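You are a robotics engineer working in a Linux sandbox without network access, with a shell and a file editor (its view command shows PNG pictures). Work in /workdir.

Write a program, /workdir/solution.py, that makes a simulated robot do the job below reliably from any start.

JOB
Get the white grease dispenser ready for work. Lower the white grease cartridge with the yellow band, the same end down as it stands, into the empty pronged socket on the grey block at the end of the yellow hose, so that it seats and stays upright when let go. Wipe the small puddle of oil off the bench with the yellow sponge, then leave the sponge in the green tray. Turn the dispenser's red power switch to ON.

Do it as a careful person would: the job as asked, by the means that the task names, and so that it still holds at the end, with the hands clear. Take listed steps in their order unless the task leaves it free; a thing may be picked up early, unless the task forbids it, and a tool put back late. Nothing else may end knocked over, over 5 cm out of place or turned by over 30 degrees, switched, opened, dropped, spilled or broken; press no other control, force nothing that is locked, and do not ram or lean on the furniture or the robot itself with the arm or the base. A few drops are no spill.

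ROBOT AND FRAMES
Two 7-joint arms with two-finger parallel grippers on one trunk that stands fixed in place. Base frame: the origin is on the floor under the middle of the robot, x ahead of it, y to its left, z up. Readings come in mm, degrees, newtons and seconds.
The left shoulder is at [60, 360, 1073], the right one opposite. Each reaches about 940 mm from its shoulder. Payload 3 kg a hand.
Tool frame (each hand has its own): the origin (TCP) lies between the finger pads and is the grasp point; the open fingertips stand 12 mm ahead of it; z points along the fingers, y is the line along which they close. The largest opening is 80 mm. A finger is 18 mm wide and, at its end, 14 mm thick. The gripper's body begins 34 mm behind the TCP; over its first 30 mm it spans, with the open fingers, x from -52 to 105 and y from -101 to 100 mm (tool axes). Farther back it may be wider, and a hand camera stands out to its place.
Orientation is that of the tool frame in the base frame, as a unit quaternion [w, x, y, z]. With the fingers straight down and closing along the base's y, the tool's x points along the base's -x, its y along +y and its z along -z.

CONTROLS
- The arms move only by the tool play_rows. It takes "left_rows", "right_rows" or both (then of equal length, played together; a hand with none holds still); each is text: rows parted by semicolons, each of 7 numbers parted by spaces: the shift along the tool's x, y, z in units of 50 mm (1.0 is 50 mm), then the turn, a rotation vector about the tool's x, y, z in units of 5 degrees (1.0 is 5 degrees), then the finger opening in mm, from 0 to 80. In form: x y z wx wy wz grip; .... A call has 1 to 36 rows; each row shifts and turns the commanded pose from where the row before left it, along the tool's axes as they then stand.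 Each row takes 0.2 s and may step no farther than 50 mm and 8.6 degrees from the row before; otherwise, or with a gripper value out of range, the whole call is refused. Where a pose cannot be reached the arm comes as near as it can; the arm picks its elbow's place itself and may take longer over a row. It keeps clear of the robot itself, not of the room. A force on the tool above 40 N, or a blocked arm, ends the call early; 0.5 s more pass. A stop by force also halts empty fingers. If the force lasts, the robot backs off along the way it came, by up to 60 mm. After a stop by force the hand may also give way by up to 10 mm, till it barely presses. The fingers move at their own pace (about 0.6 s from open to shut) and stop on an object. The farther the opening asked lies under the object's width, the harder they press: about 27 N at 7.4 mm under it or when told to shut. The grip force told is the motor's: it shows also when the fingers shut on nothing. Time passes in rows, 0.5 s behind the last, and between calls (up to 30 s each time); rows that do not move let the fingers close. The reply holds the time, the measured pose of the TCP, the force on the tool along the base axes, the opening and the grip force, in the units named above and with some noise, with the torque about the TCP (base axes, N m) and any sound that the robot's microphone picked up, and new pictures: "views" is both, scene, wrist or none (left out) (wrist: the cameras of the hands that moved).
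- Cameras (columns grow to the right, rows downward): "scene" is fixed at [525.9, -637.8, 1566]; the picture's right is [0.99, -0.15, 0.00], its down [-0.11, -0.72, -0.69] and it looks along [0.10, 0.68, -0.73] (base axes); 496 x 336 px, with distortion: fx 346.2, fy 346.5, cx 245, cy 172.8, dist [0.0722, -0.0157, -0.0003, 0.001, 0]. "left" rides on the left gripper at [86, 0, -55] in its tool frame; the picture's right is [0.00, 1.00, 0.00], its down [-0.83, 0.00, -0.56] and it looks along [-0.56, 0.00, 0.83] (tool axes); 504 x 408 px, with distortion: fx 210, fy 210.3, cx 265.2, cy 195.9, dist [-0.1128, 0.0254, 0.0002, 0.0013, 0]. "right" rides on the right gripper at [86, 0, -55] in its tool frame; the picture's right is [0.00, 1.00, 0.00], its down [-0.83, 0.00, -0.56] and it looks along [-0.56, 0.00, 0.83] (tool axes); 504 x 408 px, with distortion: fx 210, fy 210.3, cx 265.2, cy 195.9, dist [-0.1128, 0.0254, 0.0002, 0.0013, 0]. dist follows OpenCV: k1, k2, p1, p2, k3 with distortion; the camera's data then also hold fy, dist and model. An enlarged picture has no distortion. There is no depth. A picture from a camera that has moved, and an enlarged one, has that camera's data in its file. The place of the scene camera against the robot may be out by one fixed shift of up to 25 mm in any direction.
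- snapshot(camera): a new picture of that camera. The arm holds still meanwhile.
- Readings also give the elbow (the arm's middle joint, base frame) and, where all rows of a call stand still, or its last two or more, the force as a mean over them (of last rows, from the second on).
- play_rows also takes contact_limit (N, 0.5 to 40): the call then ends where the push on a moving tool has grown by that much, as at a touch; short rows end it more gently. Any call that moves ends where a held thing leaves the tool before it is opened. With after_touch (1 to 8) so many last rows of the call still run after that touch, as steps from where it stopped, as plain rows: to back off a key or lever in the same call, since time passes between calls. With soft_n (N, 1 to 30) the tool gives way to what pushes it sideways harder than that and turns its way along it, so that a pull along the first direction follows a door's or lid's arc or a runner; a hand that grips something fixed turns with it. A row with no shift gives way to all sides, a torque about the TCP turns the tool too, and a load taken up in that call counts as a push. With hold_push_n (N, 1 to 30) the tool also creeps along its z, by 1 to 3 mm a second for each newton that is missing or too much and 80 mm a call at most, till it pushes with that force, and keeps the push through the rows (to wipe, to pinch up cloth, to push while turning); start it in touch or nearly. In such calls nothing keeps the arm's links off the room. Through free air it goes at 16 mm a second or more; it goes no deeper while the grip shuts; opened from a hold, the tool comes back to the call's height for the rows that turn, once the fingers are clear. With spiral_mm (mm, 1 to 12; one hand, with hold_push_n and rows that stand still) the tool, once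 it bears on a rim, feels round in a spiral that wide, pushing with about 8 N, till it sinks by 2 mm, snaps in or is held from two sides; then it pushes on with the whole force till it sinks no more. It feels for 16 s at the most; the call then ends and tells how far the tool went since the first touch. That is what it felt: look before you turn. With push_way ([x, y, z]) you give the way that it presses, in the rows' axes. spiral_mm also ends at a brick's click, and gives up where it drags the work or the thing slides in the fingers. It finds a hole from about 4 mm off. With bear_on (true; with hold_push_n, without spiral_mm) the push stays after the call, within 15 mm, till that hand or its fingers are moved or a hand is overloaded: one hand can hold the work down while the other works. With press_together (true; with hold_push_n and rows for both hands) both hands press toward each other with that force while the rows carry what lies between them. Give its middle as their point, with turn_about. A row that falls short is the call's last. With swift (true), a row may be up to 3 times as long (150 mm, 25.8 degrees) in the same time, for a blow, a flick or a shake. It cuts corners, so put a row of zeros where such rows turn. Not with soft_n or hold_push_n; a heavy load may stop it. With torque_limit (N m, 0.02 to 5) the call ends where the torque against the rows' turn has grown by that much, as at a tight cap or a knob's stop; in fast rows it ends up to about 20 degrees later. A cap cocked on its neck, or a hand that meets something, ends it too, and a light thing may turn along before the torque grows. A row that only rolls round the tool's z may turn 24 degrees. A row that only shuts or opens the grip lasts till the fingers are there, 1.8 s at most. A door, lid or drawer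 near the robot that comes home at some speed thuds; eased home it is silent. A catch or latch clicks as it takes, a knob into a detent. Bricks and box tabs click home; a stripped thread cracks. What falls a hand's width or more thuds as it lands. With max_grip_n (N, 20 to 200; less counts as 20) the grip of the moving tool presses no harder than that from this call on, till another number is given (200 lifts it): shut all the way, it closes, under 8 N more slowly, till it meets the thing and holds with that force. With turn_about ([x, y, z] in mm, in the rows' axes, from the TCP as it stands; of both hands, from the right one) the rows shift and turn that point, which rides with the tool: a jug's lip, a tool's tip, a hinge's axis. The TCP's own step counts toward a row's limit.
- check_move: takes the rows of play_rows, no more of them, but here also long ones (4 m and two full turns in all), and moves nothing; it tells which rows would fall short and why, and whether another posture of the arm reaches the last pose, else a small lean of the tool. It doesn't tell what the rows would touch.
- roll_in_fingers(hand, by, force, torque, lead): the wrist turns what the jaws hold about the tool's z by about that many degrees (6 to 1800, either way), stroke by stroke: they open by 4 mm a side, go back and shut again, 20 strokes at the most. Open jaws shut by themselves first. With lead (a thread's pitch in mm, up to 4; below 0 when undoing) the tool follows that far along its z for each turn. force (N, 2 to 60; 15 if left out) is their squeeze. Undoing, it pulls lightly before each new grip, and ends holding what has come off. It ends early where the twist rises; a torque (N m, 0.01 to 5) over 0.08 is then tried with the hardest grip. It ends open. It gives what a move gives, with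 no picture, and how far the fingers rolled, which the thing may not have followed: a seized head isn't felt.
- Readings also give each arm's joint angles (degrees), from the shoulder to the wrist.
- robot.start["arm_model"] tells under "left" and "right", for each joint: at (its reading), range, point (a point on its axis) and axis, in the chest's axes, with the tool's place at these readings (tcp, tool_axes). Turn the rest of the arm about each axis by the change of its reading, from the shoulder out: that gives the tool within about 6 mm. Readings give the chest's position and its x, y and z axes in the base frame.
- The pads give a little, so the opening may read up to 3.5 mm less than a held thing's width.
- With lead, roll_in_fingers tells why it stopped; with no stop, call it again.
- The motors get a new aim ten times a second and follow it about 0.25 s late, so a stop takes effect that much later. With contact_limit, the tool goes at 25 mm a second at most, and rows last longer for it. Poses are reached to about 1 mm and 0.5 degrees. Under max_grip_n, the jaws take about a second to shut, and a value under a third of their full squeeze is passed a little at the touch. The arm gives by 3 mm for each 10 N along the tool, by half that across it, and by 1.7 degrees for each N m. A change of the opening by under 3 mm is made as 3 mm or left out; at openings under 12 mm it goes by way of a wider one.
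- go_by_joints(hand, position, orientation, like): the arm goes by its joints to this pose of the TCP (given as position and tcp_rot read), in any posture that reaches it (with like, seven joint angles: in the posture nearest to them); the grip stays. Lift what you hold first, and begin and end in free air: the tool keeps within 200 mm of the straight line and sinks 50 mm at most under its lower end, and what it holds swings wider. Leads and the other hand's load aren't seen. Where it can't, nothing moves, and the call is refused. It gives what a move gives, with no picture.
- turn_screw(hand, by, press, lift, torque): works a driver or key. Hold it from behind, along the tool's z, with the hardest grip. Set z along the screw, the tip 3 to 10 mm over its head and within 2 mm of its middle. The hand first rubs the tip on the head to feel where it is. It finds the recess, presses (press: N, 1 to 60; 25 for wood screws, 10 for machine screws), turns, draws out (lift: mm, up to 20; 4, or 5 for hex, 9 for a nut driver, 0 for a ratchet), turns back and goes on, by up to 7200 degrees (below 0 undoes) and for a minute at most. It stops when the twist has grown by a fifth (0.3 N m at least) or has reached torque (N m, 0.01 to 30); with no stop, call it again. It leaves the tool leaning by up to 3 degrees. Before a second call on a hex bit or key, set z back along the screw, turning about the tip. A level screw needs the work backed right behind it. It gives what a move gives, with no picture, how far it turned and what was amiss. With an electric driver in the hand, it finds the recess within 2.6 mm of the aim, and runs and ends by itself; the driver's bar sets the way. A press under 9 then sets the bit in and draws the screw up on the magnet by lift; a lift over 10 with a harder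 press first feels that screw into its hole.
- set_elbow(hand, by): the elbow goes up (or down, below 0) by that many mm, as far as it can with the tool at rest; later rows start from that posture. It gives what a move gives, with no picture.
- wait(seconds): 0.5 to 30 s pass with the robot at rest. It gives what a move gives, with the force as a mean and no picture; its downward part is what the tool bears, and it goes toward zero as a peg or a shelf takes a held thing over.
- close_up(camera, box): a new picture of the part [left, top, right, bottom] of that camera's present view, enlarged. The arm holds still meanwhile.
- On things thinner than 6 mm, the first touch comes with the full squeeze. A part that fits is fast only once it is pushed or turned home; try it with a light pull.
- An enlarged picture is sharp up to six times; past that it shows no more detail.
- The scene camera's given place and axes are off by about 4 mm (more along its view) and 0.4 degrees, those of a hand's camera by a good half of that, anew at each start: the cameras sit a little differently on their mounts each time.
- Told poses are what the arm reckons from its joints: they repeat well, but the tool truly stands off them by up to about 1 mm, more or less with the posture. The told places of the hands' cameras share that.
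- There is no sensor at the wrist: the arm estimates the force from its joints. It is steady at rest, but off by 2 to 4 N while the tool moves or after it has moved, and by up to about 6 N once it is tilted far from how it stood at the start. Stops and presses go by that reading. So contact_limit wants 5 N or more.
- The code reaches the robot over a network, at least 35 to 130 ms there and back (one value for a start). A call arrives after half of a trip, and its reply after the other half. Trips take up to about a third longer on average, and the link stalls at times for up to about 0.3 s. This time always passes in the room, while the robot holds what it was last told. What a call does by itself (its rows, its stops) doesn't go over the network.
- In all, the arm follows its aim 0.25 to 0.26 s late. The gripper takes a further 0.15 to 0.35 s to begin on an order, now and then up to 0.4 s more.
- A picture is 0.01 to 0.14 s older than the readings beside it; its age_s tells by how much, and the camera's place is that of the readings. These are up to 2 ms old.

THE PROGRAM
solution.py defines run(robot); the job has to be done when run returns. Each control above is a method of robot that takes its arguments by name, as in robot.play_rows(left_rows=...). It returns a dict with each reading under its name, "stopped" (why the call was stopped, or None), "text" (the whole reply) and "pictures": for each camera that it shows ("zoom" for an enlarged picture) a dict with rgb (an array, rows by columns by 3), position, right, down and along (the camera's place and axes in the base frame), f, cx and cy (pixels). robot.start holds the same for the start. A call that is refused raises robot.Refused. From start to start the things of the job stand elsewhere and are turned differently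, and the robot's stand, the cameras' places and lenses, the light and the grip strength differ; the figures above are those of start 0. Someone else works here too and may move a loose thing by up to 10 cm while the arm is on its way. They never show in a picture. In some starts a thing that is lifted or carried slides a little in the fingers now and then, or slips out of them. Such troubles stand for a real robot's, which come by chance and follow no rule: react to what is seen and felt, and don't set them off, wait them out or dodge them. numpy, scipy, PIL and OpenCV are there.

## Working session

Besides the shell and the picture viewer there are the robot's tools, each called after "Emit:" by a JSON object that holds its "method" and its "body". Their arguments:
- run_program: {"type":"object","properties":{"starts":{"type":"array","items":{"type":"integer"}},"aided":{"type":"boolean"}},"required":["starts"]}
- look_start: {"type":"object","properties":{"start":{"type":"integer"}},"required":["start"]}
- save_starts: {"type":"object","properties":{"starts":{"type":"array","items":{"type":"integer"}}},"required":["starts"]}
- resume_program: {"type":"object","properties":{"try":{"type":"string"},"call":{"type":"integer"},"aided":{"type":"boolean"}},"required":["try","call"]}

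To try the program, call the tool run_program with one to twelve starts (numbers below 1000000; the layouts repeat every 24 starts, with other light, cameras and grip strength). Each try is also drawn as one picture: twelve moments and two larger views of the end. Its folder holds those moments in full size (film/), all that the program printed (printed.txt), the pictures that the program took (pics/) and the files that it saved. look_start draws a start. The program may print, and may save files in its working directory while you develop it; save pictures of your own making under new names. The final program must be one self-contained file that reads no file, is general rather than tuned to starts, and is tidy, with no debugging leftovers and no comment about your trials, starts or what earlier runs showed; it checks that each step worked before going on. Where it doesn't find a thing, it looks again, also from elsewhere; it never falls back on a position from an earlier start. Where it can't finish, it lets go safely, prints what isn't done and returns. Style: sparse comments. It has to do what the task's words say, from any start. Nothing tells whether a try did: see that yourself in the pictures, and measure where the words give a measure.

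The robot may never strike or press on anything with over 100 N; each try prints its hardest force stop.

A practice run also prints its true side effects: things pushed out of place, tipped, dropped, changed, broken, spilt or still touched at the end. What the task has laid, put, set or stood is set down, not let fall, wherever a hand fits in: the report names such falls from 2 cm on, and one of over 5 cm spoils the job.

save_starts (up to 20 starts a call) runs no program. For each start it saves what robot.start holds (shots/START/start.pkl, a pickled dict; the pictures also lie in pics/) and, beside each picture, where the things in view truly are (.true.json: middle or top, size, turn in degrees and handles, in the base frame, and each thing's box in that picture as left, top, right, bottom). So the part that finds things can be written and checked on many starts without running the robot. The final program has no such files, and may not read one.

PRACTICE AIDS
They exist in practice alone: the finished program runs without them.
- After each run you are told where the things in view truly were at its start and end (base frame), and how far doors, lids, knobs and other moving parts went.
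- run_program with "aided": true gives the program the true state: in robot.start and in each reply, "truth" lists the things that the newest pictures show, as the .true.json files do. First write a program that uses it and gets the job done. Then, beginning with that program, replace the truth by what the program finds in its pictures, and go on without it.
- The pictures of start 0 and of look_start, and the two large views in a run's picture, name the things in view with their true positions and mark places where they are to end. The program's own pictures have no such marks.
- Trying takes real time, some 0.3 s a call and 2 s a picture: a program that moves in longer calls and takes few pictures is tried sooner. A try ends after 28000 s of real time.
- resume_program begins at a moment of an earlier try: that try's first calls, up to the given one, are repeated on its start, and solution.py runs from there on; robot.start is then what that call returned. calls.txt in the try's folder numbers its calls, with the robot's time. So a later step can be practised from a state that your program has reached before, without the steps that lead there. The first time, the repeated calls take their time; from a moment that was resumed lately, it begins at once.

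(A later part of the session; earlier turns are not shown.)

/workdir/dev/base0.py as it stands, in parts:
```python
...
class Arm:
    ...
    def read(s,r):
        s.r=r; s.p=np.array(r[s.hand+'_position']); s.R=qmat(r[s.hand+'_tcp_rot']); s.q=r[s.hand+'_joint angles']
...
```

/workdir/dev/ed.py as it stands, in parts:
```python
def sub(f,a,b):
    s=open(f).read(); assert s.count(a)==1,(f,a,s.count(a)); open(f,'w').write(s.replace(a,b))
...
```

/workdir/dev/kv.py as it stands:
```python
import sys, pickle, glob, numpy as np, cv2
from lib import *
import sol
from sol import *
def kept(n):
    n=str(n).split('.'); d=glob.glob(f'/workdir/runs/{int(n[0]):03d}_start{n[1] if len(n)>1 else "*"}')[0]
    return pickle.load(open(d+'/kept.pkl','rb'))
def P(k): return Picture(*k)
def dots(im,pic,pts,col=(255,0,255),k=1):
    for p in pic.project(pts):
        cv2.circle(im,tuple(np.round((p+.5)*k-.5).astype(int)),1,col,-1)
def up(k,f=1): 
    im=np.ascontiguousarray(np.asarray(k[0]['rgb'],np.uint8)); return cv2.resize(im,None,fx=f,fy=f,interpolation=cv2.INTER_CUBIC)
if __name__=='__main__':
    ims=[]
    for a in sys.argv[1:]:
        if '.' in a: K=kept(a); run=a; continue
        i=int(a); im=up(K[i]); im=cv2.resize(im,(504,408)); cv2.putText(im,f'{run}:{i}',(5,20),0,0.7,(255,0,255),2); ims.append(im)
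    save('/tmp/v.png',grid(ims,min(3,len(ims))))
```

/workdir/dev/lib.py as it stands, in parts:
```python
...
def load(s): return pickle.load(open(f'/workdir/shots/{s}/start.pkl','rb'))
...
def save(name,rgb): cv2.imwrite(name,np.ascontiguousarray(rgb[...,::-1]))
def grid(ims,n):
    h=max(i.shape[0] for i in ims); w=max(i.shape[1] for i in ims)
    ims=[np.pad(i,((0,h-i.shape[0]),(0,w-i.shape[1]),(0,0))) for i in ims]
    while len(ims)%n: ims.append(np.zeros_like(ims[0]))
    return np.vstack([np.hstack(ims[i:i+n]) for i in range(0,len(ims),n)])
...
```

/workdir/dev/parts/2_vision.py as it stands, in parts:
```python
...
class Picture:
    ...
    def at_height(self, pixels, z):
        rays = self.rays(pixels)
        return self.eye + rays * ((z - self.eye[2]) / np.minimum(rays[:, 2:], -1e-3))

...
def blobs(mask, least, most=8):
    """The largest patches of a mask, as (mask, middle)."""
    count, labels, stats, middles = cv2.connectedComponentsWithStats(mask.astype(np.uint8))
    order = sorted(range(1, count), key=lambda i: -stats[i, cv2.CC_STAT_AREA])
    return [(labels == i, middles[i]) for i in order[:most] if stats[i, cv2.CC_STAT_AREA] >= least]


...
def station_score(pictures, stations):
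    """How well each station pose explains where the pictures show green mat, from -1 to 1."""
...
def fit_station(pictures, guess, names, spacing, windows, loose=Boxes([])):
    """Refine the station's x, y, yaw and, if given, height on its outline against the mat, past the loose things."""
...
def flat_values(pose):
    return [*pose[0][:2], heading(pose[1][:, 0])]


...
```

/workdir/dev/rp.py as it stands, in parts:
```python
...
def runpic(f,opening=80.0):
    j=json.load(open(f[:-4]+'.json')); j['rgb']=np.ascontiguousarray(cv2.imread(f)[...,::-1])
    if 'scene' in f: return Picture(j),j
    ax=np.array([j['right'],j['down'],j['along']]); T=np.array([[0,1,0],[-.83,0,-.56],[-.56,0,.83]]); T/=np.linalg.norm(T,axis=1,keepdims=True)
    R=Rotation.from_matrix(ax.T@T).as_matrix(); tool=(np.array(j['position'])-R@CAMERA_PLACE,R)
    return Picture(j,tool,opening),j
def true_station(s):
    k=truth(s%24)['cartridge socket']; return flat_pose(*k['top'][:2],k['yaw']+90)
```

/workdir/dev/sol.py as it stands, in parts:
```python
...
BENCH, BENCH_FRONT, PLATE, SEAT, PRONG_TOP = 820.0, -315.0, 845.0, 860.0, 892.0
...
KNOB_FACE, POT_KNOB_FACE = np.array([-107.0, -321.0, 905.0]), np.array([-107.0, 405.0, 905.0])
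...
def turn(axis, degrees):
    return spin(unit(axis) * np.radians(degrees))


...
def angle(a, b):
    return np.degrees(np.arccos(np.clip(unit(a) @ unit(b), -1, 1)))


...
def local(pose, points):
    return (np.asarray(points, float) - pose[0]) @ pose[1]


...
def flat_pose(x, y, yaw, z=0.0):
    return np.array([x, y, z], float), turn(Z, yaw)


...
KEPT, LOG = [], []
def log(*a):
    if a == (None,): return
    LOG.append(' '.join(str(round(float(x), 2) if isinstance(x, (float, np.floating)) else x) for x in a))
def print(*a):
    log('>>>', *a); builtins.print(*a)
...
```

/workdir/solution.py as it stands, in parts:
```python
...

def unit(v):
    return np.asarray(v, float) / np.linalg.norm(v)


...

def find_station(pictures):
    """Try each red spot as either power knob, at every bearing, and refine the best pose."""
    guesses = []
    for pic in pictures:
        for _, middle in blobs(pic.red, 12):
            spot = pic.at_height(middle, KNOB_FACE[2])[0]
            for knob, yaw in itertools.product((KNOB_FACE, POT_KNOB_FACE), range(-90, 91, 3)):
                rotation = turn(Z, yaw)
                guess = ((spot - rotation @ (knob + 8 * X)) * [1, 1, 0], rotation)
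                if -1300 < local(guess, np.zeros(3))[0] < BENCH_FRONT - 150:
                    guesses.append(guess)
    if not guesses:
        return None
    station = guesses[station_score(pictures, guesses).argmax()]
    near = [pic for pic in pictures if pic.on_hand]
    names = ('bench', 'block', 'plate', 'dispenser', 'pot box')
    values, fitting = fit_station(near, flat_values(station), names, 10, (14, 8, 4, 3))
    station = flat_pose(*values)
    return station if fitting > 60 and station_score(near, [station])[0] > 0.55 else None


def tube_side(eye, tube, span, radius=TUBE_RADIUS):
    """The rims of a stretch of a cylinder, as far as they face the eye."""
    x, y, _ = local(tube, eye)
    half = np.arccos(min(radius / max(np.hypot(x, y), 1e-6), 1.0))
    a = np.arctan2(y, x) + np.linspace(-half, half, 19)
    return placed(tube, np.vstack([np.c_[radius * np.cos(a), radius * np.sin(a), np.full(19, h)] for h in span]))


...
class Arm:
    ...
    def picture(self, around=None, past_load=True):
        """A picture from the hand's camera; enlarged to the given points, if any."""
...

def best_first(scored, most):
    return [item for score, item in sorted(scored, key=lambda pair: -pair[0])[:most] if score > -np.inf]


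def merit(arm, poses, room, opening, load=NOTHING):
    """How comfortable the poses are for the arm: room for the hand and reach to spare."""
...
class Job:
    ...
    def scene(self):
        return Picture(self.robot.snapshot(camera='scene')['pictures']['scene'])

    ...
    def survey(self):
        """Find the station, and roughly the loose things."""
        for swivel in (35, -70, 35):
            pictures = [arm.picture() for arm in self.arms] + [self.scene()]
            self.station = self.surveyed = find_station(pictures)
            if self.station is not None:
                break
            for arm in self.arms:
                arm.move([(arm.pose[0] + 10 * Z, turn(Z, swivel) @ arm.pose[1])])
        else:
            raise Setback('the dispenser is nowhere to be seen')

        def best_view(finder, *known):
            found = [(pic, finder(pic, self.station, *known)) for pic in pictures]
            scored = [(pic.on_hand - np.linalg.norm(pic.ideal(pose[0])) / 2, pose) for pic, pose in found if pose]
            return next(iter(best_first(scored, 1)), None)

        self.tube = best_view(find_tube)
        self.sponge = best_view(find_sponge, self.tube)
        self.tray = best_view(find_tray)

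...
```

```bash
cd /workdir/dev; sed -n 400,720p parts/4_job.py; cat parts/9_debug.py; cat rp.py lib.py mk.sh fin.py ed.py reg.py
```

```text
            for grasp in best_first(scored, 2):
                with contextlib.suppress(Blocked):
                    posture = arm.route(arm.posture._replace(opening=SPONGE_OPENING), backed(grasp, 90), self.room())[1]
                    arm.glide(posture, [grasp], room)
                    return arm, grasp
        raise Blocked('no grasp reaches the sponge')

    def pick_sponge(self, arms):
        """Close in on the sponge, looking again on the way, and lift it; returns the arm."""
        arm, grasp = self.plan_sponge(arms)
        self.reach_for(arm, grasp, 90, SPONGE_OPENING)
        for distance, leeway in ((45, 20), (0, 8)):
            sponge = find_sponge(arm.picture(), self.station, self.tube)
            self.sponge = sponge or self.sponge
            before, grasp = grasp, min(sponge_grasps(self.sponge), key=lambda pose: twist(arm, pose))
            log('closing in', sponge and sponge[0], grasp[0] - before[0], angle(before[1][:, 0], grasp[1][:, 0]))
            if sponge is None or np.linalg.norm(grasp[0] - before[0]) > leeway or twist(arm, grasp) > 0.15:
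                raise Setback('the sponge has moved')
            arm.close_in(backed(grasp, distance), self.room('sponge'), 2.5)
        arm.grasp('sponge', 3, 54, SPONGE_SQUEEZE)
        arm.hold('sponge', self.sponge, SPONGE_POINTS)
        arm.move([backed(arm.pose, 70)], 15)
        return arm

    def hover(self, arm, scored):
        """Bring the sponge over the best of the poses that the arm can set it down at; returns that pose."""
        room = self.room()
        for pose in best_first(scored, 20):
            with contextlib.suppress(Blocked):
                posture = arm.route(arm.posture, backed(pose, 70), room)[1]
                arm.glide(posture._replace(opening=SPONGE_OPENING), [pose], room, 2.0)
                arm.travel(backed(pose, 70), room)
                return pose
        raise Blocked('no way to set the sponge down')

    def put_sponge(self, arm, pose):
        if arm.lower(pose, 5) > 25:
            arm.move([backed(pose, 70)], 12)
            raise Setback('the sponge does not go down')
        self.sponge = composed(arm.pose, arm.in_hand)
        arm.release()
        arm.move([backed(arm.pose, 75)], 8)

    def bench_poses(self, arms):
        """Poses that leave the sponge on the mat within reach of all these arms, of which the first holds it."""
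        room, load, scored = self.room(), self.sponge_load(), []
        for spot, azimuth in itertools.product(self.free_spots(60, self.sponge[0]), range(0, 360, 30)):
            pose = resting(load, spot, azimuth)
            if min(arm.reach_left(pose) for arm in arms) > 12:
                comfort = sum(merit(arm, [pose], room, 80, load) for arm in arms)
                scored.append((comfort - twist(arms[0], pose) - np.linalg.norm(spot - self.sponge[0]) / 300, pose))
        return scored

    def sponge_to(self, able):
        """Get the sponge into the hand of one of these arms, by way of the bench if need be; returns that arm."""
        if not able:
            raise Blocked('neither arm reaches there with the sponge')
        arm = next((arm for arm in self.arms if arm.holding), None)
        arm = arm or self.pick_sponge(able + [arm for arm in self.arms if arm not in able])
        if arm not in able:
            self.put_sponge(arm, self.hover(arm, self.bench_poses([arm, able[0]])))
            self.locate_sponge(able)
            arm = self.pick_sponge(able)
        return arm

    # The oil

    def locate_oil(self):
        for x, y in ((-200, 20), (-200, -250), (-150, 300), (0, 170)):
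            target = self.at(x, y)
            with contextlib.suppress(Blocked):
                for _ in range(2):
                    patches = find_oil(self.look_at(target, 300), self.station, self.room(), target, 220, 0.09, 300)[0]
                    if not patches:
                        break
                    if np.linalg.norm(patches[0].mean(0) - target) < 70:
                        log('oil', local(self.station, patches[0]).min(0), local(self.station, patches[0]).max(0))
                        return patches[0]
                    target = patches[0].mean(0)
        raise Setback('the oil is nowhere to be seen')

    def wipe_options(self, arm, oil):
        room, load, scored = self.room('sponge'), self.sponge_load(), []
        for azimuth, aside, overrun in itertools.product(range(0, 360, 15), (90, 270, 0, 180), (5, -8)):
            strokes = wipe_strokes(oil, load, azimuth, turn(Z, azimuth + aside) @ X, overrun)
            if min(local(self.station, placed(pose, load))[:, 0].min() for pose in strokes) > BENCH_FRONT + 3:
                comfort = merit(arm, strokes[2:6], room, SPONGE_HELD, load) - twist(arm, strokes[0])
                scored.append((comfort + overrun / 5 - (aside % 180 == 0), strokes))
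        return best_first(scored, 25)

    def plan_wipe(self, arm, oil):
        room = self.room()
        for strokes in self.wipe_options(arm, oil):
            with contextlib.suppress(Blocked):
                arm.glide(arm.route(arm.posture, backed(strokes[0], 60), room)[1], strokes, room)
                return strokes
        raise Blocked('no room to wipe')

    def wipe(self, arm, oil):
        strokes = self.plan_wipe(arm, oil)
        arm.travel(backed(strokes[0], 60), self.room())
        if arm.lower(strokes[0], 5) > 12:
            raise Setback('the sponge does not lie flat on the bench')
        for part in (strokes[1:4], strokes[4:]):
            level = arm.pose[0][2] - strokes[0][0][2]
            if arm.play([shifted(pose, level * Z) for pose in part], 12, hold_push_n=6):
                raise Setback('the wiping was stopped')
        arm.play([backed(arm.pose, 60)], 15)

    def oil_left(self, arm):
        """Look at the wiped place, past the sponge; returns the points where oil still shows."""
        middle, puddle, unseen = self.oil.mean(0), KDTree(self.oil), self.oil
        for aside in (0, 45, -45):
            pic = self.look_at(middle, 230, [arm], (90, 75), heading(middle - arm.shoulder) + aside, 0.4)
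            patches, mat = find_oil(pic, self.station, self.room(), middle, 90, 0.065, 8)
            log('oil left', [(2.25 * len(patch), local(self.station, patch.mean(0))) for patch in patches], len(mat))
            patches = [patch for patch in patches if puddle.query(patch)[0].min() < 20]
            unseen = unseen[KDTree(mat).query(unseen)[0] > 3]
            if patches or len(unseen) < 0.05 * len(self.oil):
                return np.vstack(patches + [NOTHING])
        raise Setback('the wiped place cannot be seen')

    def wipe_oil(self):
        self.locate_tray()
        if self.oil is None:
            self.oil = self.locate_oil()
        self.locate_sponge()
        able = [arm for arm in self.nearest_first(self.oil.mean(0)) if self.wipe_options(arm, self.oil)]

        def serves_throughout(arm):
            poses = [resting(SPONGE_POINTS, point, 0) for point in (self.sponge[0], self.oil.mean(0), self.tray[0])]
            return min(arm.reach_left(pose) for pose in poses) > 25

        able.sort(key=lambda arm: not serves_throughout(arm))
        arm, oil = self.sponge_to(able), self.oil
        for _ in range(4):
            self.wipe(arm, oil)
            oil = self.oil_left(arm)
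            if not len(oil):
                return
        if len(oil) > 0.03 * len(self.oil):
            raise Setback('some oil stays on the bench')
        print('A faint speck stays on the mat, however often it is wiped.')

    # The tray

    def tray_poses(self, arm):
        room, equipment, load, scored = self.room('sponge'), station_boxes(self.station), self.sponge_load(), []
        for x, y, azimuth in itertools.product((-35, 0, 35), (-18, 0, 18), range(0, 360, 15)):
            pose = resting(load, placed(self.tray, (x, y, TRAY_FLOOR)), heading(self.tray[1][:, 0]) + azimuth)
            if arm.reach_left(pose) > 8 and room.gap(placed(pose, load)) > 12:
                comfort = sum(merit(arm, [pose], things, SPONGE_OPENING) for things in (room, equipment))
                scored.append((comfort - twist(arm, pose) - np.hypot(x, y) / 20, pose))
        return scored

    def sponge_in_tray(self):
        """Whether a fresh look shows the sponge within the tray's walls."""
        self.locate_tray([self.working] + self.nearest_first(self.tray[0]))
        pic = self.working.picture()
        for blob, _ in blobs(opened(pic.yellow, 2), 80, 4):
            points = local(self.tray, pic.at_height(outline(blob), BENCH + TRAY_FLOOR + 22))[:, :2]
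            area = cv2.contourArea(cv2.convexHull(points.astype(np.float32)))
            log('yellow in tray', area, np.abs(points).max(0))
            if area > 2000 and (np.abs(points) < TRAY[:2] / 2 + 3).all():
                return True
        return False

    def stow_sponge(self):
        if not any(arm.holding for arm in self.arms):
            self.locate_tray()
            try:
                self.locate_sponge()
                self.plan_sponge(self.arms)
            except Setback:
                if self.sponge_in_tray():
                    return
                raise
        for _ in range(4):
            able = [arm for arm in self.nearest_first(self.tray[0]) if best_first(self.tray_poses(arm), 1)]
            arm = self.sponge_to(able)
            pose = self.hover(arm, self.tray_poses(arm))
            if tray_stands(arm.picture(), self.station, self.tray):
                break
            before = self.tray
            self.locate_tray([arm], 0.45)
            if np.abs(placed(before, TRAY_OUTLINE)[:, None] - placed(self.tray, TRAY_OUTLINE)).max(2).min(1).max() < 8:
                pose = self.hover(arm, self.tray_poses(arm))
                break
        else:
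            raise Setback('the tray keeps moving')
        self.put_sponge(arm, pose)
        if not self.sponge_in_tray():
            raise Setback('the sponge is not in the tray')

    # The switch

    def read_knob(self):
        guess = placed(self.station, KNOB_FACE)
        around = placed(self.station, corners(KNOB_FACE - 30, KNOB_FACE + 30))
        arm = self.nearest_first(guess)[0]
        for aside, distance in ((0, 150), (15, 190), (-15, 190)):
            bearing = heading(self.station[1][:, 0]) + aside
            knob = find_knob(self.look_at(guess, distance, [arm], (55, 65, 75), bearing, 0.0, around), self.station)
            log('knob', knob)
            if knob is not None:
                return arm, *knob
        raise Setback('the power switch cannot be made out')

    def plan_stroke(self, arm, face, wanted):
        """The poses of one turn of the knob, as long as the room allows wherever the tray stands."""
        any_tray = Boxes([(self.station, (BENCH_FRONT, -520, BENCH), (-80, -120, BENCH + TRAY[2]))])
        room, posture = self.room('knob', 'tray') + any_tray, arm.posture._replace(opening=KNOB_OPENING)
        axis, bearing = self.station[1][:, 0], heading(self.station[1][:, 0])
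        for stroke in (min(wanted, longest) for longest in (33, 24, 16, 10)):
            scored = []
            for pitch, middle in itertools.product((44, 47, 50, 52), (-16, -8, 0, 8, 16)):
                rolls = middle - stroke / 2, middle, middle + stroke / 2
                poses = [(face + KNOB_GRIP * axis, turn(axis, roll) @ aim(bearing, pitch)) for roll in rolls]
                scored.append((merit(arm, poses, room, KNOB_OPENING) - abs(middle) / 16, poses))
            for poses in best_first(scored, 8):
                with contextlib.suppress(Blocked):
                    ready = arm.route(posture, backed(poses[0], 45), self.room())[1]
                    arm.glide(ready, poses + [backed(poses[-1], 45)], room)
                    log('stroke', stroke, hand_gap(poses, room, KNOB_OPENING), 90 - angle(poses[1][1][:, 2], -Z))
                    return poses
        raise Blocked('no room to turn the switch')

    def turn_knob(self, arm, poses):
        """Make one stroke, a little farther out if the fingertips meet the panel."""
        axis = self.station[1][:, 0]
        self.reach_for(arm, poses[0], 45, KNOB_OPENING)
        arm.play(poses[:1], 5, contact_limit=10)
        short = (poses[0][0] - arm.pose[0]) @ axis
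        log('short', short)
        if 1.2 < short < 8:
            poses = [shifted(pose, -(short + 2.5) * axis) for pose in poses]
        arm.move(poses[:1], 5, within=1.2, contact_limit=10)
        arm.grasp('knob', 22, 36)
        arm.play(poses[1:], 5, 2.5)
        arm.release()
        arm.play([backed(arm.pose, 45)], 10)

    def switch_on(self):
        for _ in range(12):
            arm, face, pointer = self.read_knob()
            if pointer > POINTER_ON - 2.5:
                return
            self.turn_knob(arm, self.plan_stroke(arm, face, POINTER_ON - pointer + 3))
        raise Setback('the switch does not come to ON')

    # The whole job

    def set_down(self, arm):
        """Put what the hand holds on a free place on the mat."""
        if arm.holding == 'sponge':
            self.put_sponge(arm, self.hover(arm, self.bench_poses([arm])))
            return
        self.watch_tube(arm)
        tube = composed(arm.pose, arm.in_hand)
        arm.move([lifted(arm.pose, tube)], 10)
        for spot in self.free_spots(60, self.at(*HANDY_PLACE))[:30:3]:
            target = lying_tube([*spot[:2], heading(tube[1][:, 2])]) if lies(tube) else (spot, np.eye(3))
            with contextlib.suppress(Blocked):
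                self.put_tube(arm, arm.pose, target)
                return

    def let_go(self):
        """Set down whatever is held, free the fingers and draw the hand back."""
        arm = self.working
        if arm is None:
            return
        if arm.holding:
            with contextlib.suppress(Setback):
                self.set_down(arm)
        if arm.holding:
            arm.lower(shifted(arm.pose, (BENCH - lowest(arm.pose, arm.load)) * Z), 6)
        if arm.opening == 0:
            arm.release()
        arm.play([backed(arm.pose, 50)], 10, contact_limit=10)

    def withdraw(self):
        for arm in self.arms:
            self.park(arm)

    def attempt(self, step, tries):
        for _ in range(tries):
            try:
                if self.upset:
                    self.let_go()
                self.upset = False
                step()
                return True
            except (Setback, self.robot.Refused, ValueError, cv2.error) as setback:
                print(f'{step.__name__}: {setback}')
                log(trace_back(setback))
                self.upset = True
        return False

    def work(self):
        steps = [(self.survey, 2, 'finding the dispenser'), (self.seat_cartridge, 12, 'seating the cartridge'),
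                 (self.wipe_oil, 9, 'wiping up the oil'), (self.stow_sponge, 9, 'leaving the sponge in the tray'),
                 (self.switch_on, 4, 'switching the power on')]
        while steps and self.attempt(*steps[0][:2]):
            steps.pop(0)
        if self.station is not None:
            self.attempt(self.withdraw, 3)
        print('Not done: ' + ', '.join(name for _, _, name in steps) if steps else 'Done.')


def run(robot):
    Job(robot).work()


import pickle, builtins, traceback
np.set_printoptions(precision=2, suppress=True, linewidth=200)
KEPT, LOG = [], []
def log(*a):
    if a == (None,): return
    LOG.append(' '.join(str(round(float(x), 2) if isinstance(x, (float, np.floating)) else x) for x in a))
def print(*a):
    log('>>>', *a); builtins.print(*a)
def keep(data, *own):
    KEPT.append((data, *own)); log('  pic', len(KEPT) - 1); return data
def trace_back(e):
    return '   at ' + ' > '.join(f'{f.name}:{f.lineno}' for f in traceback.extract_tb(e.__traceback__))
_run = run
def run(robot):
    try:
        _run(robot)
    finally:
        pickle.dump(KEPT, open('kept.pkl', 'wb'))
        open('log.txt', 'w').write('\n'.join(LOG) + '\n')
import json,glob,cv2,numpy as np
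from lib import *
import sol
from sol import *
def runpic(f,opening=80.0):
    j=json.load(open(f[:-4]+'.json')); j['rgb']=np.ascontiguousarray(cv2.imread(f)[...,::-1])
    if 'scene' in f: return Picture(j),j
    ax=np.array([j['right'],j['down'],j['along']]); T=np.array([[0,1,0],[-.83,0,-.56],[-.56,0,.83]]); T/=np.linalg.norm(T,axis=1,keepdims=True)
    R=Rotation.from_matrix(ax.T@T).as_matrix(); tool=(np.array(j['position'])-R@CAMERA_PLACE,R)
    return Picture(j,tool,opening),j
def true_station(s):
    k=truth(s%24)['cartridge socket']; return flat_pose(*k['top'][:2],k['yaw']+90)
import pickle, json, numpy as np, cv2
def load(s): return pickle.load(open(f'/workdir/shots/{s}/start.pkl','rb'))
def truth(s):
    t={}
    for c in ('scene','left','right'):
        for th in json.load(open(f'/workdir/shots/{s}/pics/000_{c}.true.json'))['things']:
            t.setdefault(th['name'],th)
    return t
def save(name,rgb): cv2.imwrite(name,np.ascontiguousarray(rgb[...,::-1]))
def grid(ims,n):
    h=max(i.shape[0] for i in ims); w=max(i.shape[1] for i in ims)
    ims=[np.pad(i,((0,h-i.shape[0]),(0,w-i.shape[1]),(0,0))) for i in ims]
    while len(ims)%n: ims.append(np.zeros_like(ims[0]))
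    return np.vstack([np.hstack(ims[i:i+n]) for i in range(0,len(ims),n)])
def axes(c): return np.array([c['right'],c['down'],c['along']],float)
def proj(c,P):
    Q=(np.asarray(P,float)-c['position'])@axes(c).T
    x,y=Q[...,0]/Q[...,2],Q[...,1]/Q[...,2]
    if 'dist' in c:
        k1,k2,p1,p2,k3=c['dist']; r=x*x+y*y; s=1+r*(k1+r*(k2+r*k3))
        x,y=x*s+2*p1*x*y+p2*(r+2*x*x),y*s+p1*(r+2*y*y)+2*p2*x*y
    return np.stack([c['cx']+c['f']*x,c['cy']+c.get('fy',c['f'])*y],-1)
def ray(c,uv):
    K=np.array([[c['f'],0,c['cx']],[0,c.get('fy',c['f']),c['cy']],[0,0,1]])
    n=cv2.undistortPointsIter(np.array(uv,float).reshape(-1,1,2),K,np.array(c.get('dist',np.zeros(5))),None,None,(3,30,1e-9)).reshape(-1,2)
    d=np.c_[n,np.ones(len(n))]@axes(c); return d/np.linalg.norm(d,axis=1)[:,None]
def onz(c,uv,z,ax=2):
    d=ray(c,uv); return c['position']+d*((z-c['position'][ax])/d[:,ax])[:,None]
def tri(obs):
    A=np.zeros((3,3)); b=np.zeros(3)
    for c,uv in obs:
        d=ray(c,uv)[0]; M=np.eye(3)-np.outer(d,d); A+=M; b+=M@c['position']
    p=np.linalg.solve(A,b); return np.round(p,1),[round(float(np.linalg.norm(proj(c,p)-uv)),1) for c,uv in obs]
def drawbox(im,c,lo,hi,T=lambda p:p,col=(255,0,255),k=1):
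    import itertools
    C=np.array(list(itertools.product(*zip(lo,hi))),float)
    for i in range(8):
        for b in (1,2,4):
            if not i&b:
                P=T(np.linspace(C[i],C[i|b],12))
                Q=(P-c['position'])@axes(c).T
                ok=(Q[:,2]>20)&(np.hypot(Q[:,0],Q[:,1])<2*Q[:,2])
                if ok.sum()>1: cv2.polylines(im,[np.round(((proj(c,P[ok])+.5)*k-.5)*8).astype(np.int32)],False,col,1,cv2.LINE_AA,3)
def station(s):
    t=truth(s)['cartridge socket']; a=np.radians(t['yaw']+90); R=np.array([[np.cos(a),-np.sin(a),0],[np.sin(a),np.cos(a),0],[0,0,1]]); O=np.array([*t['top'][:2],0])
    return lambda p:np.asarray(p,float)@R.T+O
cd /workdir/dev/parts; cat 1_geom.py 2_vision.py 3_arm.py 4_job.py 9_debug.py > /workdir/dev/sol.py; cat /workdir/dev/sol.py $1 > /workdir/solution.py; python3 -c "import ast;ast.parse(open('/workdir/solution.py').read())"
import re, ast
parts = [open(f'/workdir/dev/parts/{n}.py').read() for n in ('1_geom', '2_vision', '3_arm', '4_job')]
src = '\n\n\n'.join(p.strip('\n') for p in parts) + '\n'
src = ''.join(l for l in src.splitlines(True) if not re.match(r'\s*log\(', l))
src = re.sub(r'Picture\(keep\((.*), \*own\), \*own\)', r'Picture(\1, *own)', src)
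src = re.sub(r'Picture\(keep\((.*)\)\)', r'Picture(\1)', src)
assert 'keep(' not in src and not re.search(r'(?<![.\w])log\(', src)
ast.parse(src)
open('/workdir/dev/final.py', 'w').write(src)
def sub(f,a,b):
    s=open(f).read(); assert s.count(a)==1,(f,a,s.count(a)); open(f,'w').write(s.replace(a,b))
G,V,A,J=['/workdir/dev/parts/'+n for n in ('1_geom.py','2_vision.py','3_arm.py','4_job.py')]
import os; os.environ['OMP_NUM_THREADS']='1'; os.environ['OPENBLAS_NUM_THREADS']='1'
from ts import *
import sol_old,time
from multiprocessing import Pool
cv2.setNumThreads(1)
def one(d):
    run=f"{int(d.split('/')[-1][:3])}.{d.split('start')[1]}"; K=kept(run); st,L=station_of(run); out=[]
    for i,k in enumerate(K[:26]):
        if len(k)>1 and (k[2]<40 or 'dist' not in k[0]): continue
        pic=P(k); t0=time.time(); a=sol_old.find_tube(pic,st); t1=time.time(); b=find_tube(pic,st); t2=time.time()
        f=lambda t: t and (local(st,placed(t,62*Z)).round().tolist(),round(heading(t[1][:,2])),round(lean(t)),round(tube_score(pic,t,station_boxes(st)),2))
        kind='none' if not a and not b else 'new' if not a else 'lost' if not b else 'same' if np.linalg.norm(placed(a,[0*Z,125*Z])-placed(b,[0*Z,125*Z]),axis=1).max()<10 else 'diff'
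        out.append((kind,run,i,'hand' if pic.on_hand else 'scene',f(a),f(b),t1-t0,t2-t1))
    return out
if __name__=='__main__':
    R=sum(Pool(2).map(one,sorted(glob.glob('/workdir/runs/0'+sys.argv[1]+'_start*')),1),[])
    for r in R:
        if r[0] not in('none','same'): builtins.print(*r[:6])
    builtins.print(collections.Counter(r[0] for r in R),np.mean([r[6:] for r in R],0),np.max([r[6:] for r in R],0))
```

Emit:
{"method": "save_starts", "body": {"starts": [230,1022,1046,1070,1094,1118,1142,1166,1190,1214,1009,1033,1057,1081,1105,1129,1153,1177,1201,1225]}}

```text
shots/230: start.pkl, pics/000_scene.true.json, pics/000_right.true.json, pics/000_left.true.json
shots/1022: start.pkl, pics/000_scene.true.json, pics/000_right.true.json, pics/000_left.true.json
shots/1046: start.pkl, pics/000_scene.true.json, pics/000_right.true.json, pics/000_left.true.json
shots/1070: start.pkl, pics/000_scene.true.json, pics/000_right.true.json, pics/000_left.true.json
shots/1094: start.pkl, pics/000_scene.true.json, pics/000_right.true.json, pics/000_left.true.json
shots/1118: start.pkl, pics/000_scene.true.json, pics/000_right.true.json, pics/000_left.true.json
shots/1142: start.pkl, pics/000_scene.true.json, pics/000_right.true.json, pics/000_left.true.json
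shots/1166: start.pkl, pics/000_scene.true.json, pics/000_right.true.json, pics/000_left.true.json
shots/1190: start.pkl, pics/000_scene.true.json, pics/000_right.true.json, pics/000_left.true.json
shots/1214: start.pkl, pics/000_scene.true.json, pics/000_right.true.json, pics/000_left.true.json
shots/1009: start.pkl, pics/000_scene.true.json, pics/000_right.true.json, pics/000_left.true.json
shots/1033: start.pkl, pics/000_scene.true.json, pics/000_right.true.json, pics/000_left.true.json
shots/1057: start.pkl, pics/000_scene.true.json, pics/000_right.true.json, pics/000_left.true.json
shots/1081: start.pkl, pics/000_scene.true.json, pics/000_right.true.json, pics/000_left.true.json
shots/1105: start.pkl, pics/000_scene.true.json, pics/000_right.true.json, pics/000_left.true.json
shots/1129: start.pkl, pics/000_scene.true.json, pics/000_right.true.json, pics/000_left.true.json
shots/1153: start.pkl, pics/000_scene.true.json, pics/000_right.true.json, pics/000_left.true.json
shots/1177: start.pkl, pics/000_scene.true.json, pics/000_right.true.json, pics/000_left.true.json
shots/1201: start.pkl, pics/000_scene.true.json, pics/000_right.true.json, pics/000_left.true.json
shots/1225: start.pkl, pics/000_scene.true.json, pics/000_right.true.json, pics/000_left.true.json
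```

Emit:
{"method": "save_starts", "body": {"starts": [2400,2402,2403,2404,2405,2406,2407,2408,2409,2410,2411,2412,2413,2415,2416,2417,2418,2419,2420,2421]}}

```text
shots/2400: start.pkl, pics/000_scene.true.json, pics/000_right.true.json, pics/000_left.true.json
shots/2402: start.pkl, pics/000_scene.true.json, pics/000_right.true.json, pics/000_left.true.json
shots/2403: start.pkl, pics/000_scene.true.json, pics/000_right.true.json, pics/000_left.true.json
shots/2404: start.pkl, pics/000_scene.true.json, pics/000_right.true.json, pics/000_left.true.json
shots/2405: start.pkl, pics/000_scene.true.json, pics/000_right.true.json, pics/000_left.true.json
shots/2406: start.pkl, pics/000_scene.true.json, pics/000_right.true.json, pics/000_left.true.json
shots/2407: start.pkl, pics/000_scene.true.json, pics/000_right.true.json, pics/000_left.true.json
shots/2408: start.pkl, pics/000_scene.true.json, pics/000_right.true.json, pics/000_left.true.json
shots/2409: start.pkl, pics/000_scene.true.json, pics/000_right.true.json, pics/000_left.true.json
shots/2410: start.pkl, pics/000_scene.true.json, pics/000_right.true.json, pics/000_left.true.json
shots/2411: start.pkl, pics/000_scene.true.json, pics/000_right.true.json, pics/000_left.true.json
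shots/2412: start.pkl, pics/000_scene.true.json, pics/000_right.true.json, pics/000_left.true.json
shots/2413: start.pkl, pics/000_scene.true.json, pics/000_right.true.json, pics/000_left.true.json
shots/2415: start.pkl, pics/000_scene.true.json, pics/000_right.true.json, pics/000_left.true.json
shots/2416: start.pkl, pics/000_scene.true.json, pics/000_right.true.json, pics/000_left.true.json
shots/2417: start.pkl, pics/000_scene.true.json, pics/000_right.true.json, pics/000_left.true.json
shots/2418: start.pkl, pics/000_scene.true.json, pics/000_right.true.json, pics/000_left.true.json
shots/2419: start.pkl, pics/000_scene.true.json, pics/000_right.true.json, pics/000_left.true.json
shots/2420: start.pkl, pics/000_scene.true.json, pics/000_right.true.json, pics/000_left.true.json
shots/2421: start.pkl, pics/000_scene.true.json, pics/000_right.true.json, pics/000_left.true.json
```

```bash
cd /workdir; ls runs | wc -l; ls runs/030_start230/pics | head; ls runs/030_start230; nproc; cat dev/ts.py
```

```text
149
000_left.json
000_left.png
000_right.json
000_right.png
000_scene.json
000_scene.png
001_left.json
001_left.png
002_right.json
002_right.png
calls.txt
film
film.png
pics
printed.txt
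solution.py
2
from kv import *
import re
def station_of(run):
    n=run.split('.'); d=glob.glob(f'/workdir/runs/{int(n[0]):03d}_start{n[1]}')[0]; L=open(d+'/log.txt').read().split('\n')
    o=[l for l in L if l.startswith('station')][0]; v=[float(x) for x in re.findall(r'-?\d+\.?\d*(?:e-?\d+)?',o)]; return flat_pose(v[0],v[1],v[3]),L
if __name__=='__main__':
  ims=[]
  for run,i,c in (('21.163',11,(766,174,838)),('21.158',9,(459,812,838)),('21.158',13,(459,812,838)),('21.158',15,(459,812,838)),('21.158',10,(459,812,838))):
    K=kept(run); st,L=station_of(run); pic=P(K[i]); t=find_tube(pic,st)
    if run=='21.163': c=placed(lying_tube([744,118,-111.6]),60*Z)
    u,v=pic.project(np.array(c,float)).astype(int)
    im=up(K[i]); a=im.copy(); a[pic.yellow]=(0,255,255); a[pic.yellow&(pic.blue_ratio<0.3)]=(0,120,255); a[pic.yellow&(pic.blue_ratio<0.25)]=(0,0,255); a[pic.orange]=(255,0,0); a[~pic.clear]//=2
    ims+= [cv2.resize(np.vstack([x[max(v-60,0):v+60,u-60:u+60] for x in (im,a)]),None,fx=2.5,fy=2.5,interpolation=cv2.INTER_NEAREST)]
    builtins.print(run,i,t and t[0],np.percentile(pic.blue_ratio[v-6:v+6,u-4:u+4],[10,50,90]))
  save('/tmp/v.png',grid(ims,5))
```

```bash
cd /workdir/dev; ls ../shots | wc -l; ls ../runs | tail -3; python3 - <<'E'
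from lib import *
ims=[load(230)['pictures'][c]['rgb'] for c in ('scene','left','right')]
save('/tmp/v.png',grid(ims,3))
print(load(230).keys())
E
```

```text
80
030_start233
030_start234
030_start235
dict_keys(['stopped', 'text', 'clock', 'left_position', 'left_tcp_rot', 'left_contact_force', 'left_wrist_torque', 'left_gripper_width', 'left_grip_force', 'left_joint angles', 'left_elbow', 'right_position', 'right_tcp_rot', 'right_contact_force', 'right_wrist_torque', 'right_gripper_width', 'right_grip_force', 'right_joint angles', 'right_elbow', 'chest position', 'chest axes', 'pictures', 'arm_model'])
```

View /tmp/v.png

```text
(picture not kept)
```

```bash
cd /workdir/dev; cp -r parts parts_v5; cat > st.py <<'E'
import os; os.environ['OMP_NUM_THREADS']='1'; os.environ['OPENBLAS_NUM_THREADS']='1'
from rp import *
import builtins,time,sys
from multiprocessing import Pool
cv2.setNumThreads(1)
def sets():
    out=[]
    for d in sorted(glob.glob('/workdir/shots/*')):
        out.append((int(d.split('/')[-1]),[f'{d}/pics/000_{c}.png' for c in ('left','right','scene')]))
    seen={s for s,_ in out}
    for d in sorted(glob.glob('/workdir/runs/*_start*')):
        s=int(d.split('start')[1]); f=[f'{d}/pics/000_{c}.png' for c in ('left','right','scene')]
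        if s not in seen and all(os.path.exists(x) and os.path.exists(x[:-4]+'.json') for x in f):
            seen.add(s); out.append((s,f))
    return out
def cands(pictures):
    near=[p for p in pictures if p.on_hand]; out=[]
    for pic in pictures:
        for _,middle in blobs(pic.red,12):
            spot=pic.at_height(middle,KNOB_FACE[2])[0]
            for knob in (KNOB_FACE,POT_KNOB_FACE):
                g=[((spot-turn(Z,y)@(knob+8*X))*[1,1,0],turn(Z,y)) for y in range(-90,91,3)]
                g=[q for q in g if -1300<local(q,np.zeros(3))[0]<BENCH_FRONT-150]
                if g:
                    sc=station_score(pictures,g); out.append((sc.max(),g[sc.argmax()]))
    out.sort(key=lambda p:-p[0]); res=[]
    for sc,g in out[:8]:
        v,fit=fit_station(near,flat_values(g),('bench','block','plate','dispenser','pot box'),10,(14,8,4,3))
        st=flat_pose(*v); res.append((sc,station_score(near,[st])[0],station_score(pictures,[st])[0],fit,st))
    return res
def one(a):
    s,f=a; P=[runpic(x)[0] for x in f]; T=true_station(s); t0=time.time()
    return s,[(round(a,2),round(b,2),round(c,2),int(n),round(np.linalg.norm(st[0]-T[0]),1),round(angle(st[1][:,0],T[1][:,0]),1)) for a,b,c,n,st in cands(P)],time.time()-t0
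if __name__=='__main__':
    S=sets(); builtins.print(len(S))
    R=Pool(2).map(one,S,1); pickle.dump(R,open('/tmp/st.pkl','wb'))
E
time python3 st.py
```

```text
190
real	0m51.328s
user	1m35.178s
sys	0m0.781s
```

```bash
cd /workdir/dev; python3 - <<'E'
import pickle,numpy as np
R=pickle.load(open('/tmp/st.pkl','rb'))
print('time',np.mean([r[2] for r in R]),max(r[2] for r in R))
good=lambda c:c[4]<12 and c[5]<2
T=[];F=[]
for s,C,_ in R:
    t=[c for c in C if good(c)]; f=[c for c in C if not good(c)]
    rank=min([i for i,c in enumerate(C) if good(c)],default=None)
    bt=max(t,key=lambda c:c[1],default=None); bf=max(f,key=lambda c:c[1],default=None)
    if bt: T.append(bt)
    if bf: F.append(bf)
    if rank!=0 or (bf and bt and bf[1]>bt[1]-0.12): print(s,s%24,'rank',rank,'true',[float(x) for x in bt] if bt else None,'false',[float(x) for x in bf])
T=np.array(T);F=np.array(F)
np.set_printoptions(precision=2,suppress=True)
print('true',np.percentile(T,[0,2,10,50,100],axis=0)); print('false',np.percentile(F,[50,90,98,100],axis=0))
E
```

```text
time 0.4381856981076692 0.530144453048706
1046 14 rank 0 true [0.86, 0.95, 0.85, 154.0, 1.5, 0.2] false [0.45, 0.86, 0.79, 51.0, 122.6, 0.5]
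1081 1 rank 0 true [0.79, 0.9, 0.78, 127.0, 8.2, 0.2] false [0.74, 0.84, 0.77, 90.0, 763.6, 0.2]
1201 1 rank 0 true [0.85, 0.89, 0.82, 119.0, 8.6, 0.2] false [0.78, 0.79, 0.79, 72.0, 764.9, 0.3]
1225 1 rank 0 true [0.88, 0.96, 0.81, 121.0, 3.4, 0.0] false [0.56, 0.89, 0.75, 68.0, 69.8, 0.1]
230 14 rank 1 true [0.7, 0.96, 0.73, 161.0, 2.6, 0.2] false [0.75, 0.7, 0.69, 108.0, 658.0, 0.3]
25 1 rank 0 true [0.83, 0.91, 0.82, 95.0, 4.9, 0.0] false [0.68, 0.89, 0.73, 58.0, 774.8, 0.8]
121 1 rank 0 true [0.88, 0.92, 0.87, 109.0, 4.0, 0.1] false [0.7, 0.85, 0.73, 72.0, 784.9, 0.4]
124 4 rank 0 true [0.77, 0.87, 0.71, 158.0, 5.0, 0.1] false [0.67, 0.77, 0.63, 78.0, 779.7, 0.1]
135 15 rank 0 true [0.87, 0.93, 0.87, 303.0, 3.1, 0.1] false [0.52, 0.83, 0.79, 99.0, 85.6, 0.0]
138 18 rank 0 true [0.86, 0.9, 0.86, 146.0, 2.7, 0.1] false [0.65, 0.82, 0.81, 79.0, 88.1, 0.3]
154 10 rank 0 true [0.87, 0.91, 0.86, 160.0, 3.2, 0.2] false [0.52, 0.89, 0.86, 106.0, 58.4, 0.1]
true [[  0.65   0.84   0.65  95.     0.1    0.  ]
 [  0.74   0.87   0.71 119.78   0.3    0.  ]
 [  0.77   0.89   0.76 140.9    1.09   0.  ]
 [  0.83   0.91   0.82 189.     2.7    0.2 ]
 [  0.92   0.97   0.94 317.     9.5    0.9 ]]
false [[  0.59   0.63   0.62  79.   762.3    0.1 ]
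 [  0.69   0.72   0.73 102.   780.7    0.4 ]
 [  0.74   0.85   0.79 121.   782.22   5.4 ]
 [  0.78   0.89   0.86 130.   784.9   17.5 ]]
```

```bash
cd /workdir/dev; python3 - <<'E'
import pickle,numpy as np
R=pickle.load(open('/tmp/st.pkl','rb'))
good=lambda c:c[4]<12 and c[5]<2
for name,m in (('fit',lambda c:c[3]),('fit*hand',lambda c:c[3]*c[1]),('fit*hand^2',lambda c:c[3]*c[1]**2),('fit*hand*all',lambda c:c[3]*c[1]*c[2])):
    out=[]
    for s,C,_ in R:
        t=[c for c in C if good(c)]; f=[c for c in C if c[4]>25]
        best=max(C,key=m)
        out.append((round(max([m(c) for c in f]+[0])/max(m(c) for c in t),2),s,good(best),min(i for i,c in enumerate(C) if good(c)),best[4]))
    out.sort(reverse=True); print(name,all(o[2] for o in out),[(float(a),b) for a,b,*_ in out[:8]],'worst err',sorted(float(o[4]) for o in out)[-5:])
print([ (s,[float(x) for x in c]) for s,C,_ in R for c in C if 12<=c[4]<40][:20])
E
```

```text
fit True [(0.86, 1225), (0.86, 1), (0.85, 160), (0.84, 206), (0.83, 1033), (0.83, 148), (0.8, 1105), (0.78, 116)] worst err [7.1, 7.2, 8.2, 8.6, 9.5]
fit*hand True [(0.64, 1081), (0.64, 154), (0.63, 1225), (0.62, 121), (0.61, 1033), (0.61, 206), (0.61, 160), (0.6, 1)] worst err [7.1, 7.2, 8.2, 8.6, 9.5]
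fit*hand^2 True [(0.62, 154), (0.59, 1081), (0.57, 121), (0.57, 25), (0.48, 1225), (0.48, 1201), (0.45, 1033), (0.44, 206)] worst err [7.1, 7.2, 8.2, 8.6, 9.5]
fit*hand*all True [(0.64, 1081), (0.64, 154), (0.57, 1033), (0.55, 1225), (0.52, 1201), (0.52, 1105), (0.52, 206), (0.52, 121)] worst err [7.1, 7.2, 8.2, 8.6, 9.5]
[(1022, [0.29, 0.32, 0.24, 14.0, 19.9, 46.1]), (1129, [0.41, 0.72, 0.54, 30.0, 31.0, 13.2]), (230, [0.27, 0.26, 0.28, 14.0, 28.1, 42.2]), (134, [0.41, 0.47, 0.46, 0.0, 39.9, 14.5])]
```

```bash
cd /workdir/dev; python3 - <<'E'
from ed import *
s=open(V).read()
a=s.index('def find_station(pictures):'); b=s.index('def tube_side(')
s=s[:a]+'''def station_guesses(pictures):
    """Each red spot taken for either power knob, at the bearing that suits it best; with its score."""
    bearings = [turn(Z, yaw) for yaw in range(-90, 91, 3)]
    spots = [pic.at_height(middle, KNOB_FACE[2])[0] for pic in pictures for _, middle in blobs(pic.red, 12)]
    for spot, knob in itertools.product(spots, (KNOB_FACE, POT_KNOB_FACE)):
        guesses = [((spot - rotation @ (knob + 8 * X)) * [1, 1, 0], rotation) for rotation in bearings]
        guesses = [guess for guess in guesses if -1300 < local(guess, np.zeros(3))[0] < BENCH_FRONT - 150]
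        if guesses:
            scores = station_score(pictures, guesses)
            yield scores.max(), guesses[scores.argmax()]


def find_station(pictures):
    """Refine the likeliest guesses; returns the pose that clearly fits best, or None."""
    near, fits = [pic for pic in pictures if pic.on_hand], []
    names = ('bench', 'block', 'plate', 'dispenser', 'pot box')
    for guess in best_first(station_guesses(pictures), 10):
        values, fitting = fit_station(near, flat_values(guess), names, 10, (14, 8, 4, 3))
        score = station_score(near, [flat_pose(*values)])[0]
        fits.append((fitting * score, score, flat_pose(*values)))
    support, score, station = max(fits, key=lambda fit: fit[0], default=(0, 0, None))
    rival = max((other for other, _, pose in fits if np.linalg.norm(pose[0] - station[0]) > 30), default=0)
    log('station fit', support, score, rival)
    return station if score > 0.77 and support > max(65, 1.25 * rival) else None


'''+s[b:]
open(V,'w').write(s)
bf='''def best_first(scored, most):
    return [item for score, item in sorted(scored, key=lambda pair: -pair[0])[:most] if score > -np.inf]


'''
sub(J,bf,'')
sub(G,'def unit(v):',bf+'def unit(v):')
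sub(J,'''        for swivel in (35, -70, 35):
            pictures = [arm.picture() for arm in self.arms] + [self.scene()]
''','''        pictures = []
        for swivel in (35, -70, 35):
            pictures += [arm.picture() for arm in self.arms] + [self.scene()]
''')
E
cp ../solution.py /tmp/solution_keep.py; sh mk.sh; cp /tmp/solution_keep.py ../solution.py
cat > st2.py <<'E'
from st import *
def one(a):
    s,f=a; P=[runpic(x)[0] for x in f]; T=true_station(s); t0=time.time(); sol.LOG.clear(); st=find_station(P)
    return s,st and round(np.linalg.norm(st[0]-T[0]),1),st and round(angle(st[1][:,0],T[1][:,0]),1),[float(x) for x in sol.LOG[-1].split()[2:]],time.time()-t0
if __name__=='__main__':
    R=Pool(2).map(one,sets(),1)
    builtins.print(len(R),'none',[r for r in R if r[1] is None],'bad',[r for r in R if r[1] and r[1]>10])
    A=np.array([r[3] for r in R]); builtins.print(np.percentile(np.c_[A,A[:,2]/A[:,0]],[0,2,50,98,100],axis=0),max(r[4] for r in R))
E
python3 st2.py
```

```text
190 none [] bad []
[[ 88.14   0.84  30.71   0.17]
 [112.78   0.87  34.22   0.19]
 [172.24   0.91  53.38   0.29]
 [263.17   0.96  84.14   0.61]
 [288.47   0.97  94.36   0.64]] 0.5512120723724365
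```

```bash
cd /workdir; cat runs/030_start228/printed.txt | head -20; sed -n 1,60p runs/030_start228/calls.txt | cut -c1-150; cd dev; python3 - <<'E'
from lib import *
import glob
fs=[f for f in sorted(glob.glob('/workdir/runs/030_start228/pics/*.png'))]
print([f.split('/')[-1] for f in fs][:24])
ims=[cv2.imread(f'/workdir/runs/030_start228/pics/{n}_left.png')[...,::-1] for n in ('027','029','033')]
save('/tmp/v.png',grid(ims,3))
E
```

```text
seat_cartridge: the cartridge slipped out of the fingers
seat_cartridge: the cartridge has moved
seat_cartridge: the cartridge has moved
seat_cartridge: the cartridge has moved
seat_cartridge: the cartridge has moved
seat_cartridge: the cartridge has moved
seat_cartridge: the cartridge has moved
seat_cartridge: the cartridge has moved
seat_cartridge: the cartridge has moved
seat_cartridge: the cartridge has moved
seat_cartridge: the cartridge has moved
seat_cartridge: the cartridge has moved
Not done: seating the cartridge, wiping up the oil, leaving the sponge in the tray, switching the power on
1 0.1 s snapshot
2 0.2 s snapshot
3 0.2 s snapshot
4 3.6 s play_rows
5 5.1 s play_rows
6 5.2 s snapshot
7 8.0 s play_rows
8 8.1 s snapshot
9 8.2 s close_up
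10 9.4 s play_rows
11 11.2 s play_rows
12 11.2 s snapshot
13 13.6 s play_rows
14 13.7 s snapshot
15 16.0 s play_rows
16 17.7 s play_rows
17 19.9 s play_rows
18 19.9 s snapshot
19 21.8 s play_rows
20 23.6 s play_rows
21 26.1 s play_rows
22 27.8 s play_rows
23 27.8 s snapshot
24 29.4 s play_rows
25 29.5 s snapshot
26 31.4 s play_rows
27 32.8 s play_rows
28 32.9 s snapshot
29 36.1 s play_rows
30 37.3 s play_rows
31 37.4 s snapshot
32 38.9 s play_rows
33 40.5 s play_rows
34 40.5 s snapshot
35 43.7 s play_rows
36 44.9 s play_rows
37 45.0 s snapshot
38 46.5 s play_rows
39 48.6 s play_rows
40 48.7 s snapshot
41 52.7 s play_rows
42 53.9 s play_rows
43 53.9 s snapshot
44 55.5 s play_rows
45 56.9 s play_rows
46 57.0 s snapshot
47 60.1 s play_rows
48 61.4 s play_rows
49 61.4 s snapshot
50 63.0 s play_rows
51 64.3 s play_rows
52 64.4 s snapshot
53 67.6 s play_rows
54 68.9 s play_rows
55 69.0 s snapshot
56 70.6 s play_rows
57 71.9 s play_rows
58 72.0 s snapshot
59 75.2 s play_rows
60 77.2 s play_rows
['000_left.png', '000_right.png', '000_scene.png', '001_left.png', '002_right.png', '003_scene.png', '006_left.png', '009_left.png', '010_zoom.png', '013_left.png', '016_left.png', '021_left.png', '027_left.png', '029_left.png', '033_left.png', '037_left.png', '040_left.png', '044_left.png', '047_left.png', '051_left.png', '054_left.png', '058_left.png', '061_left.png', '065_left.png']
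```

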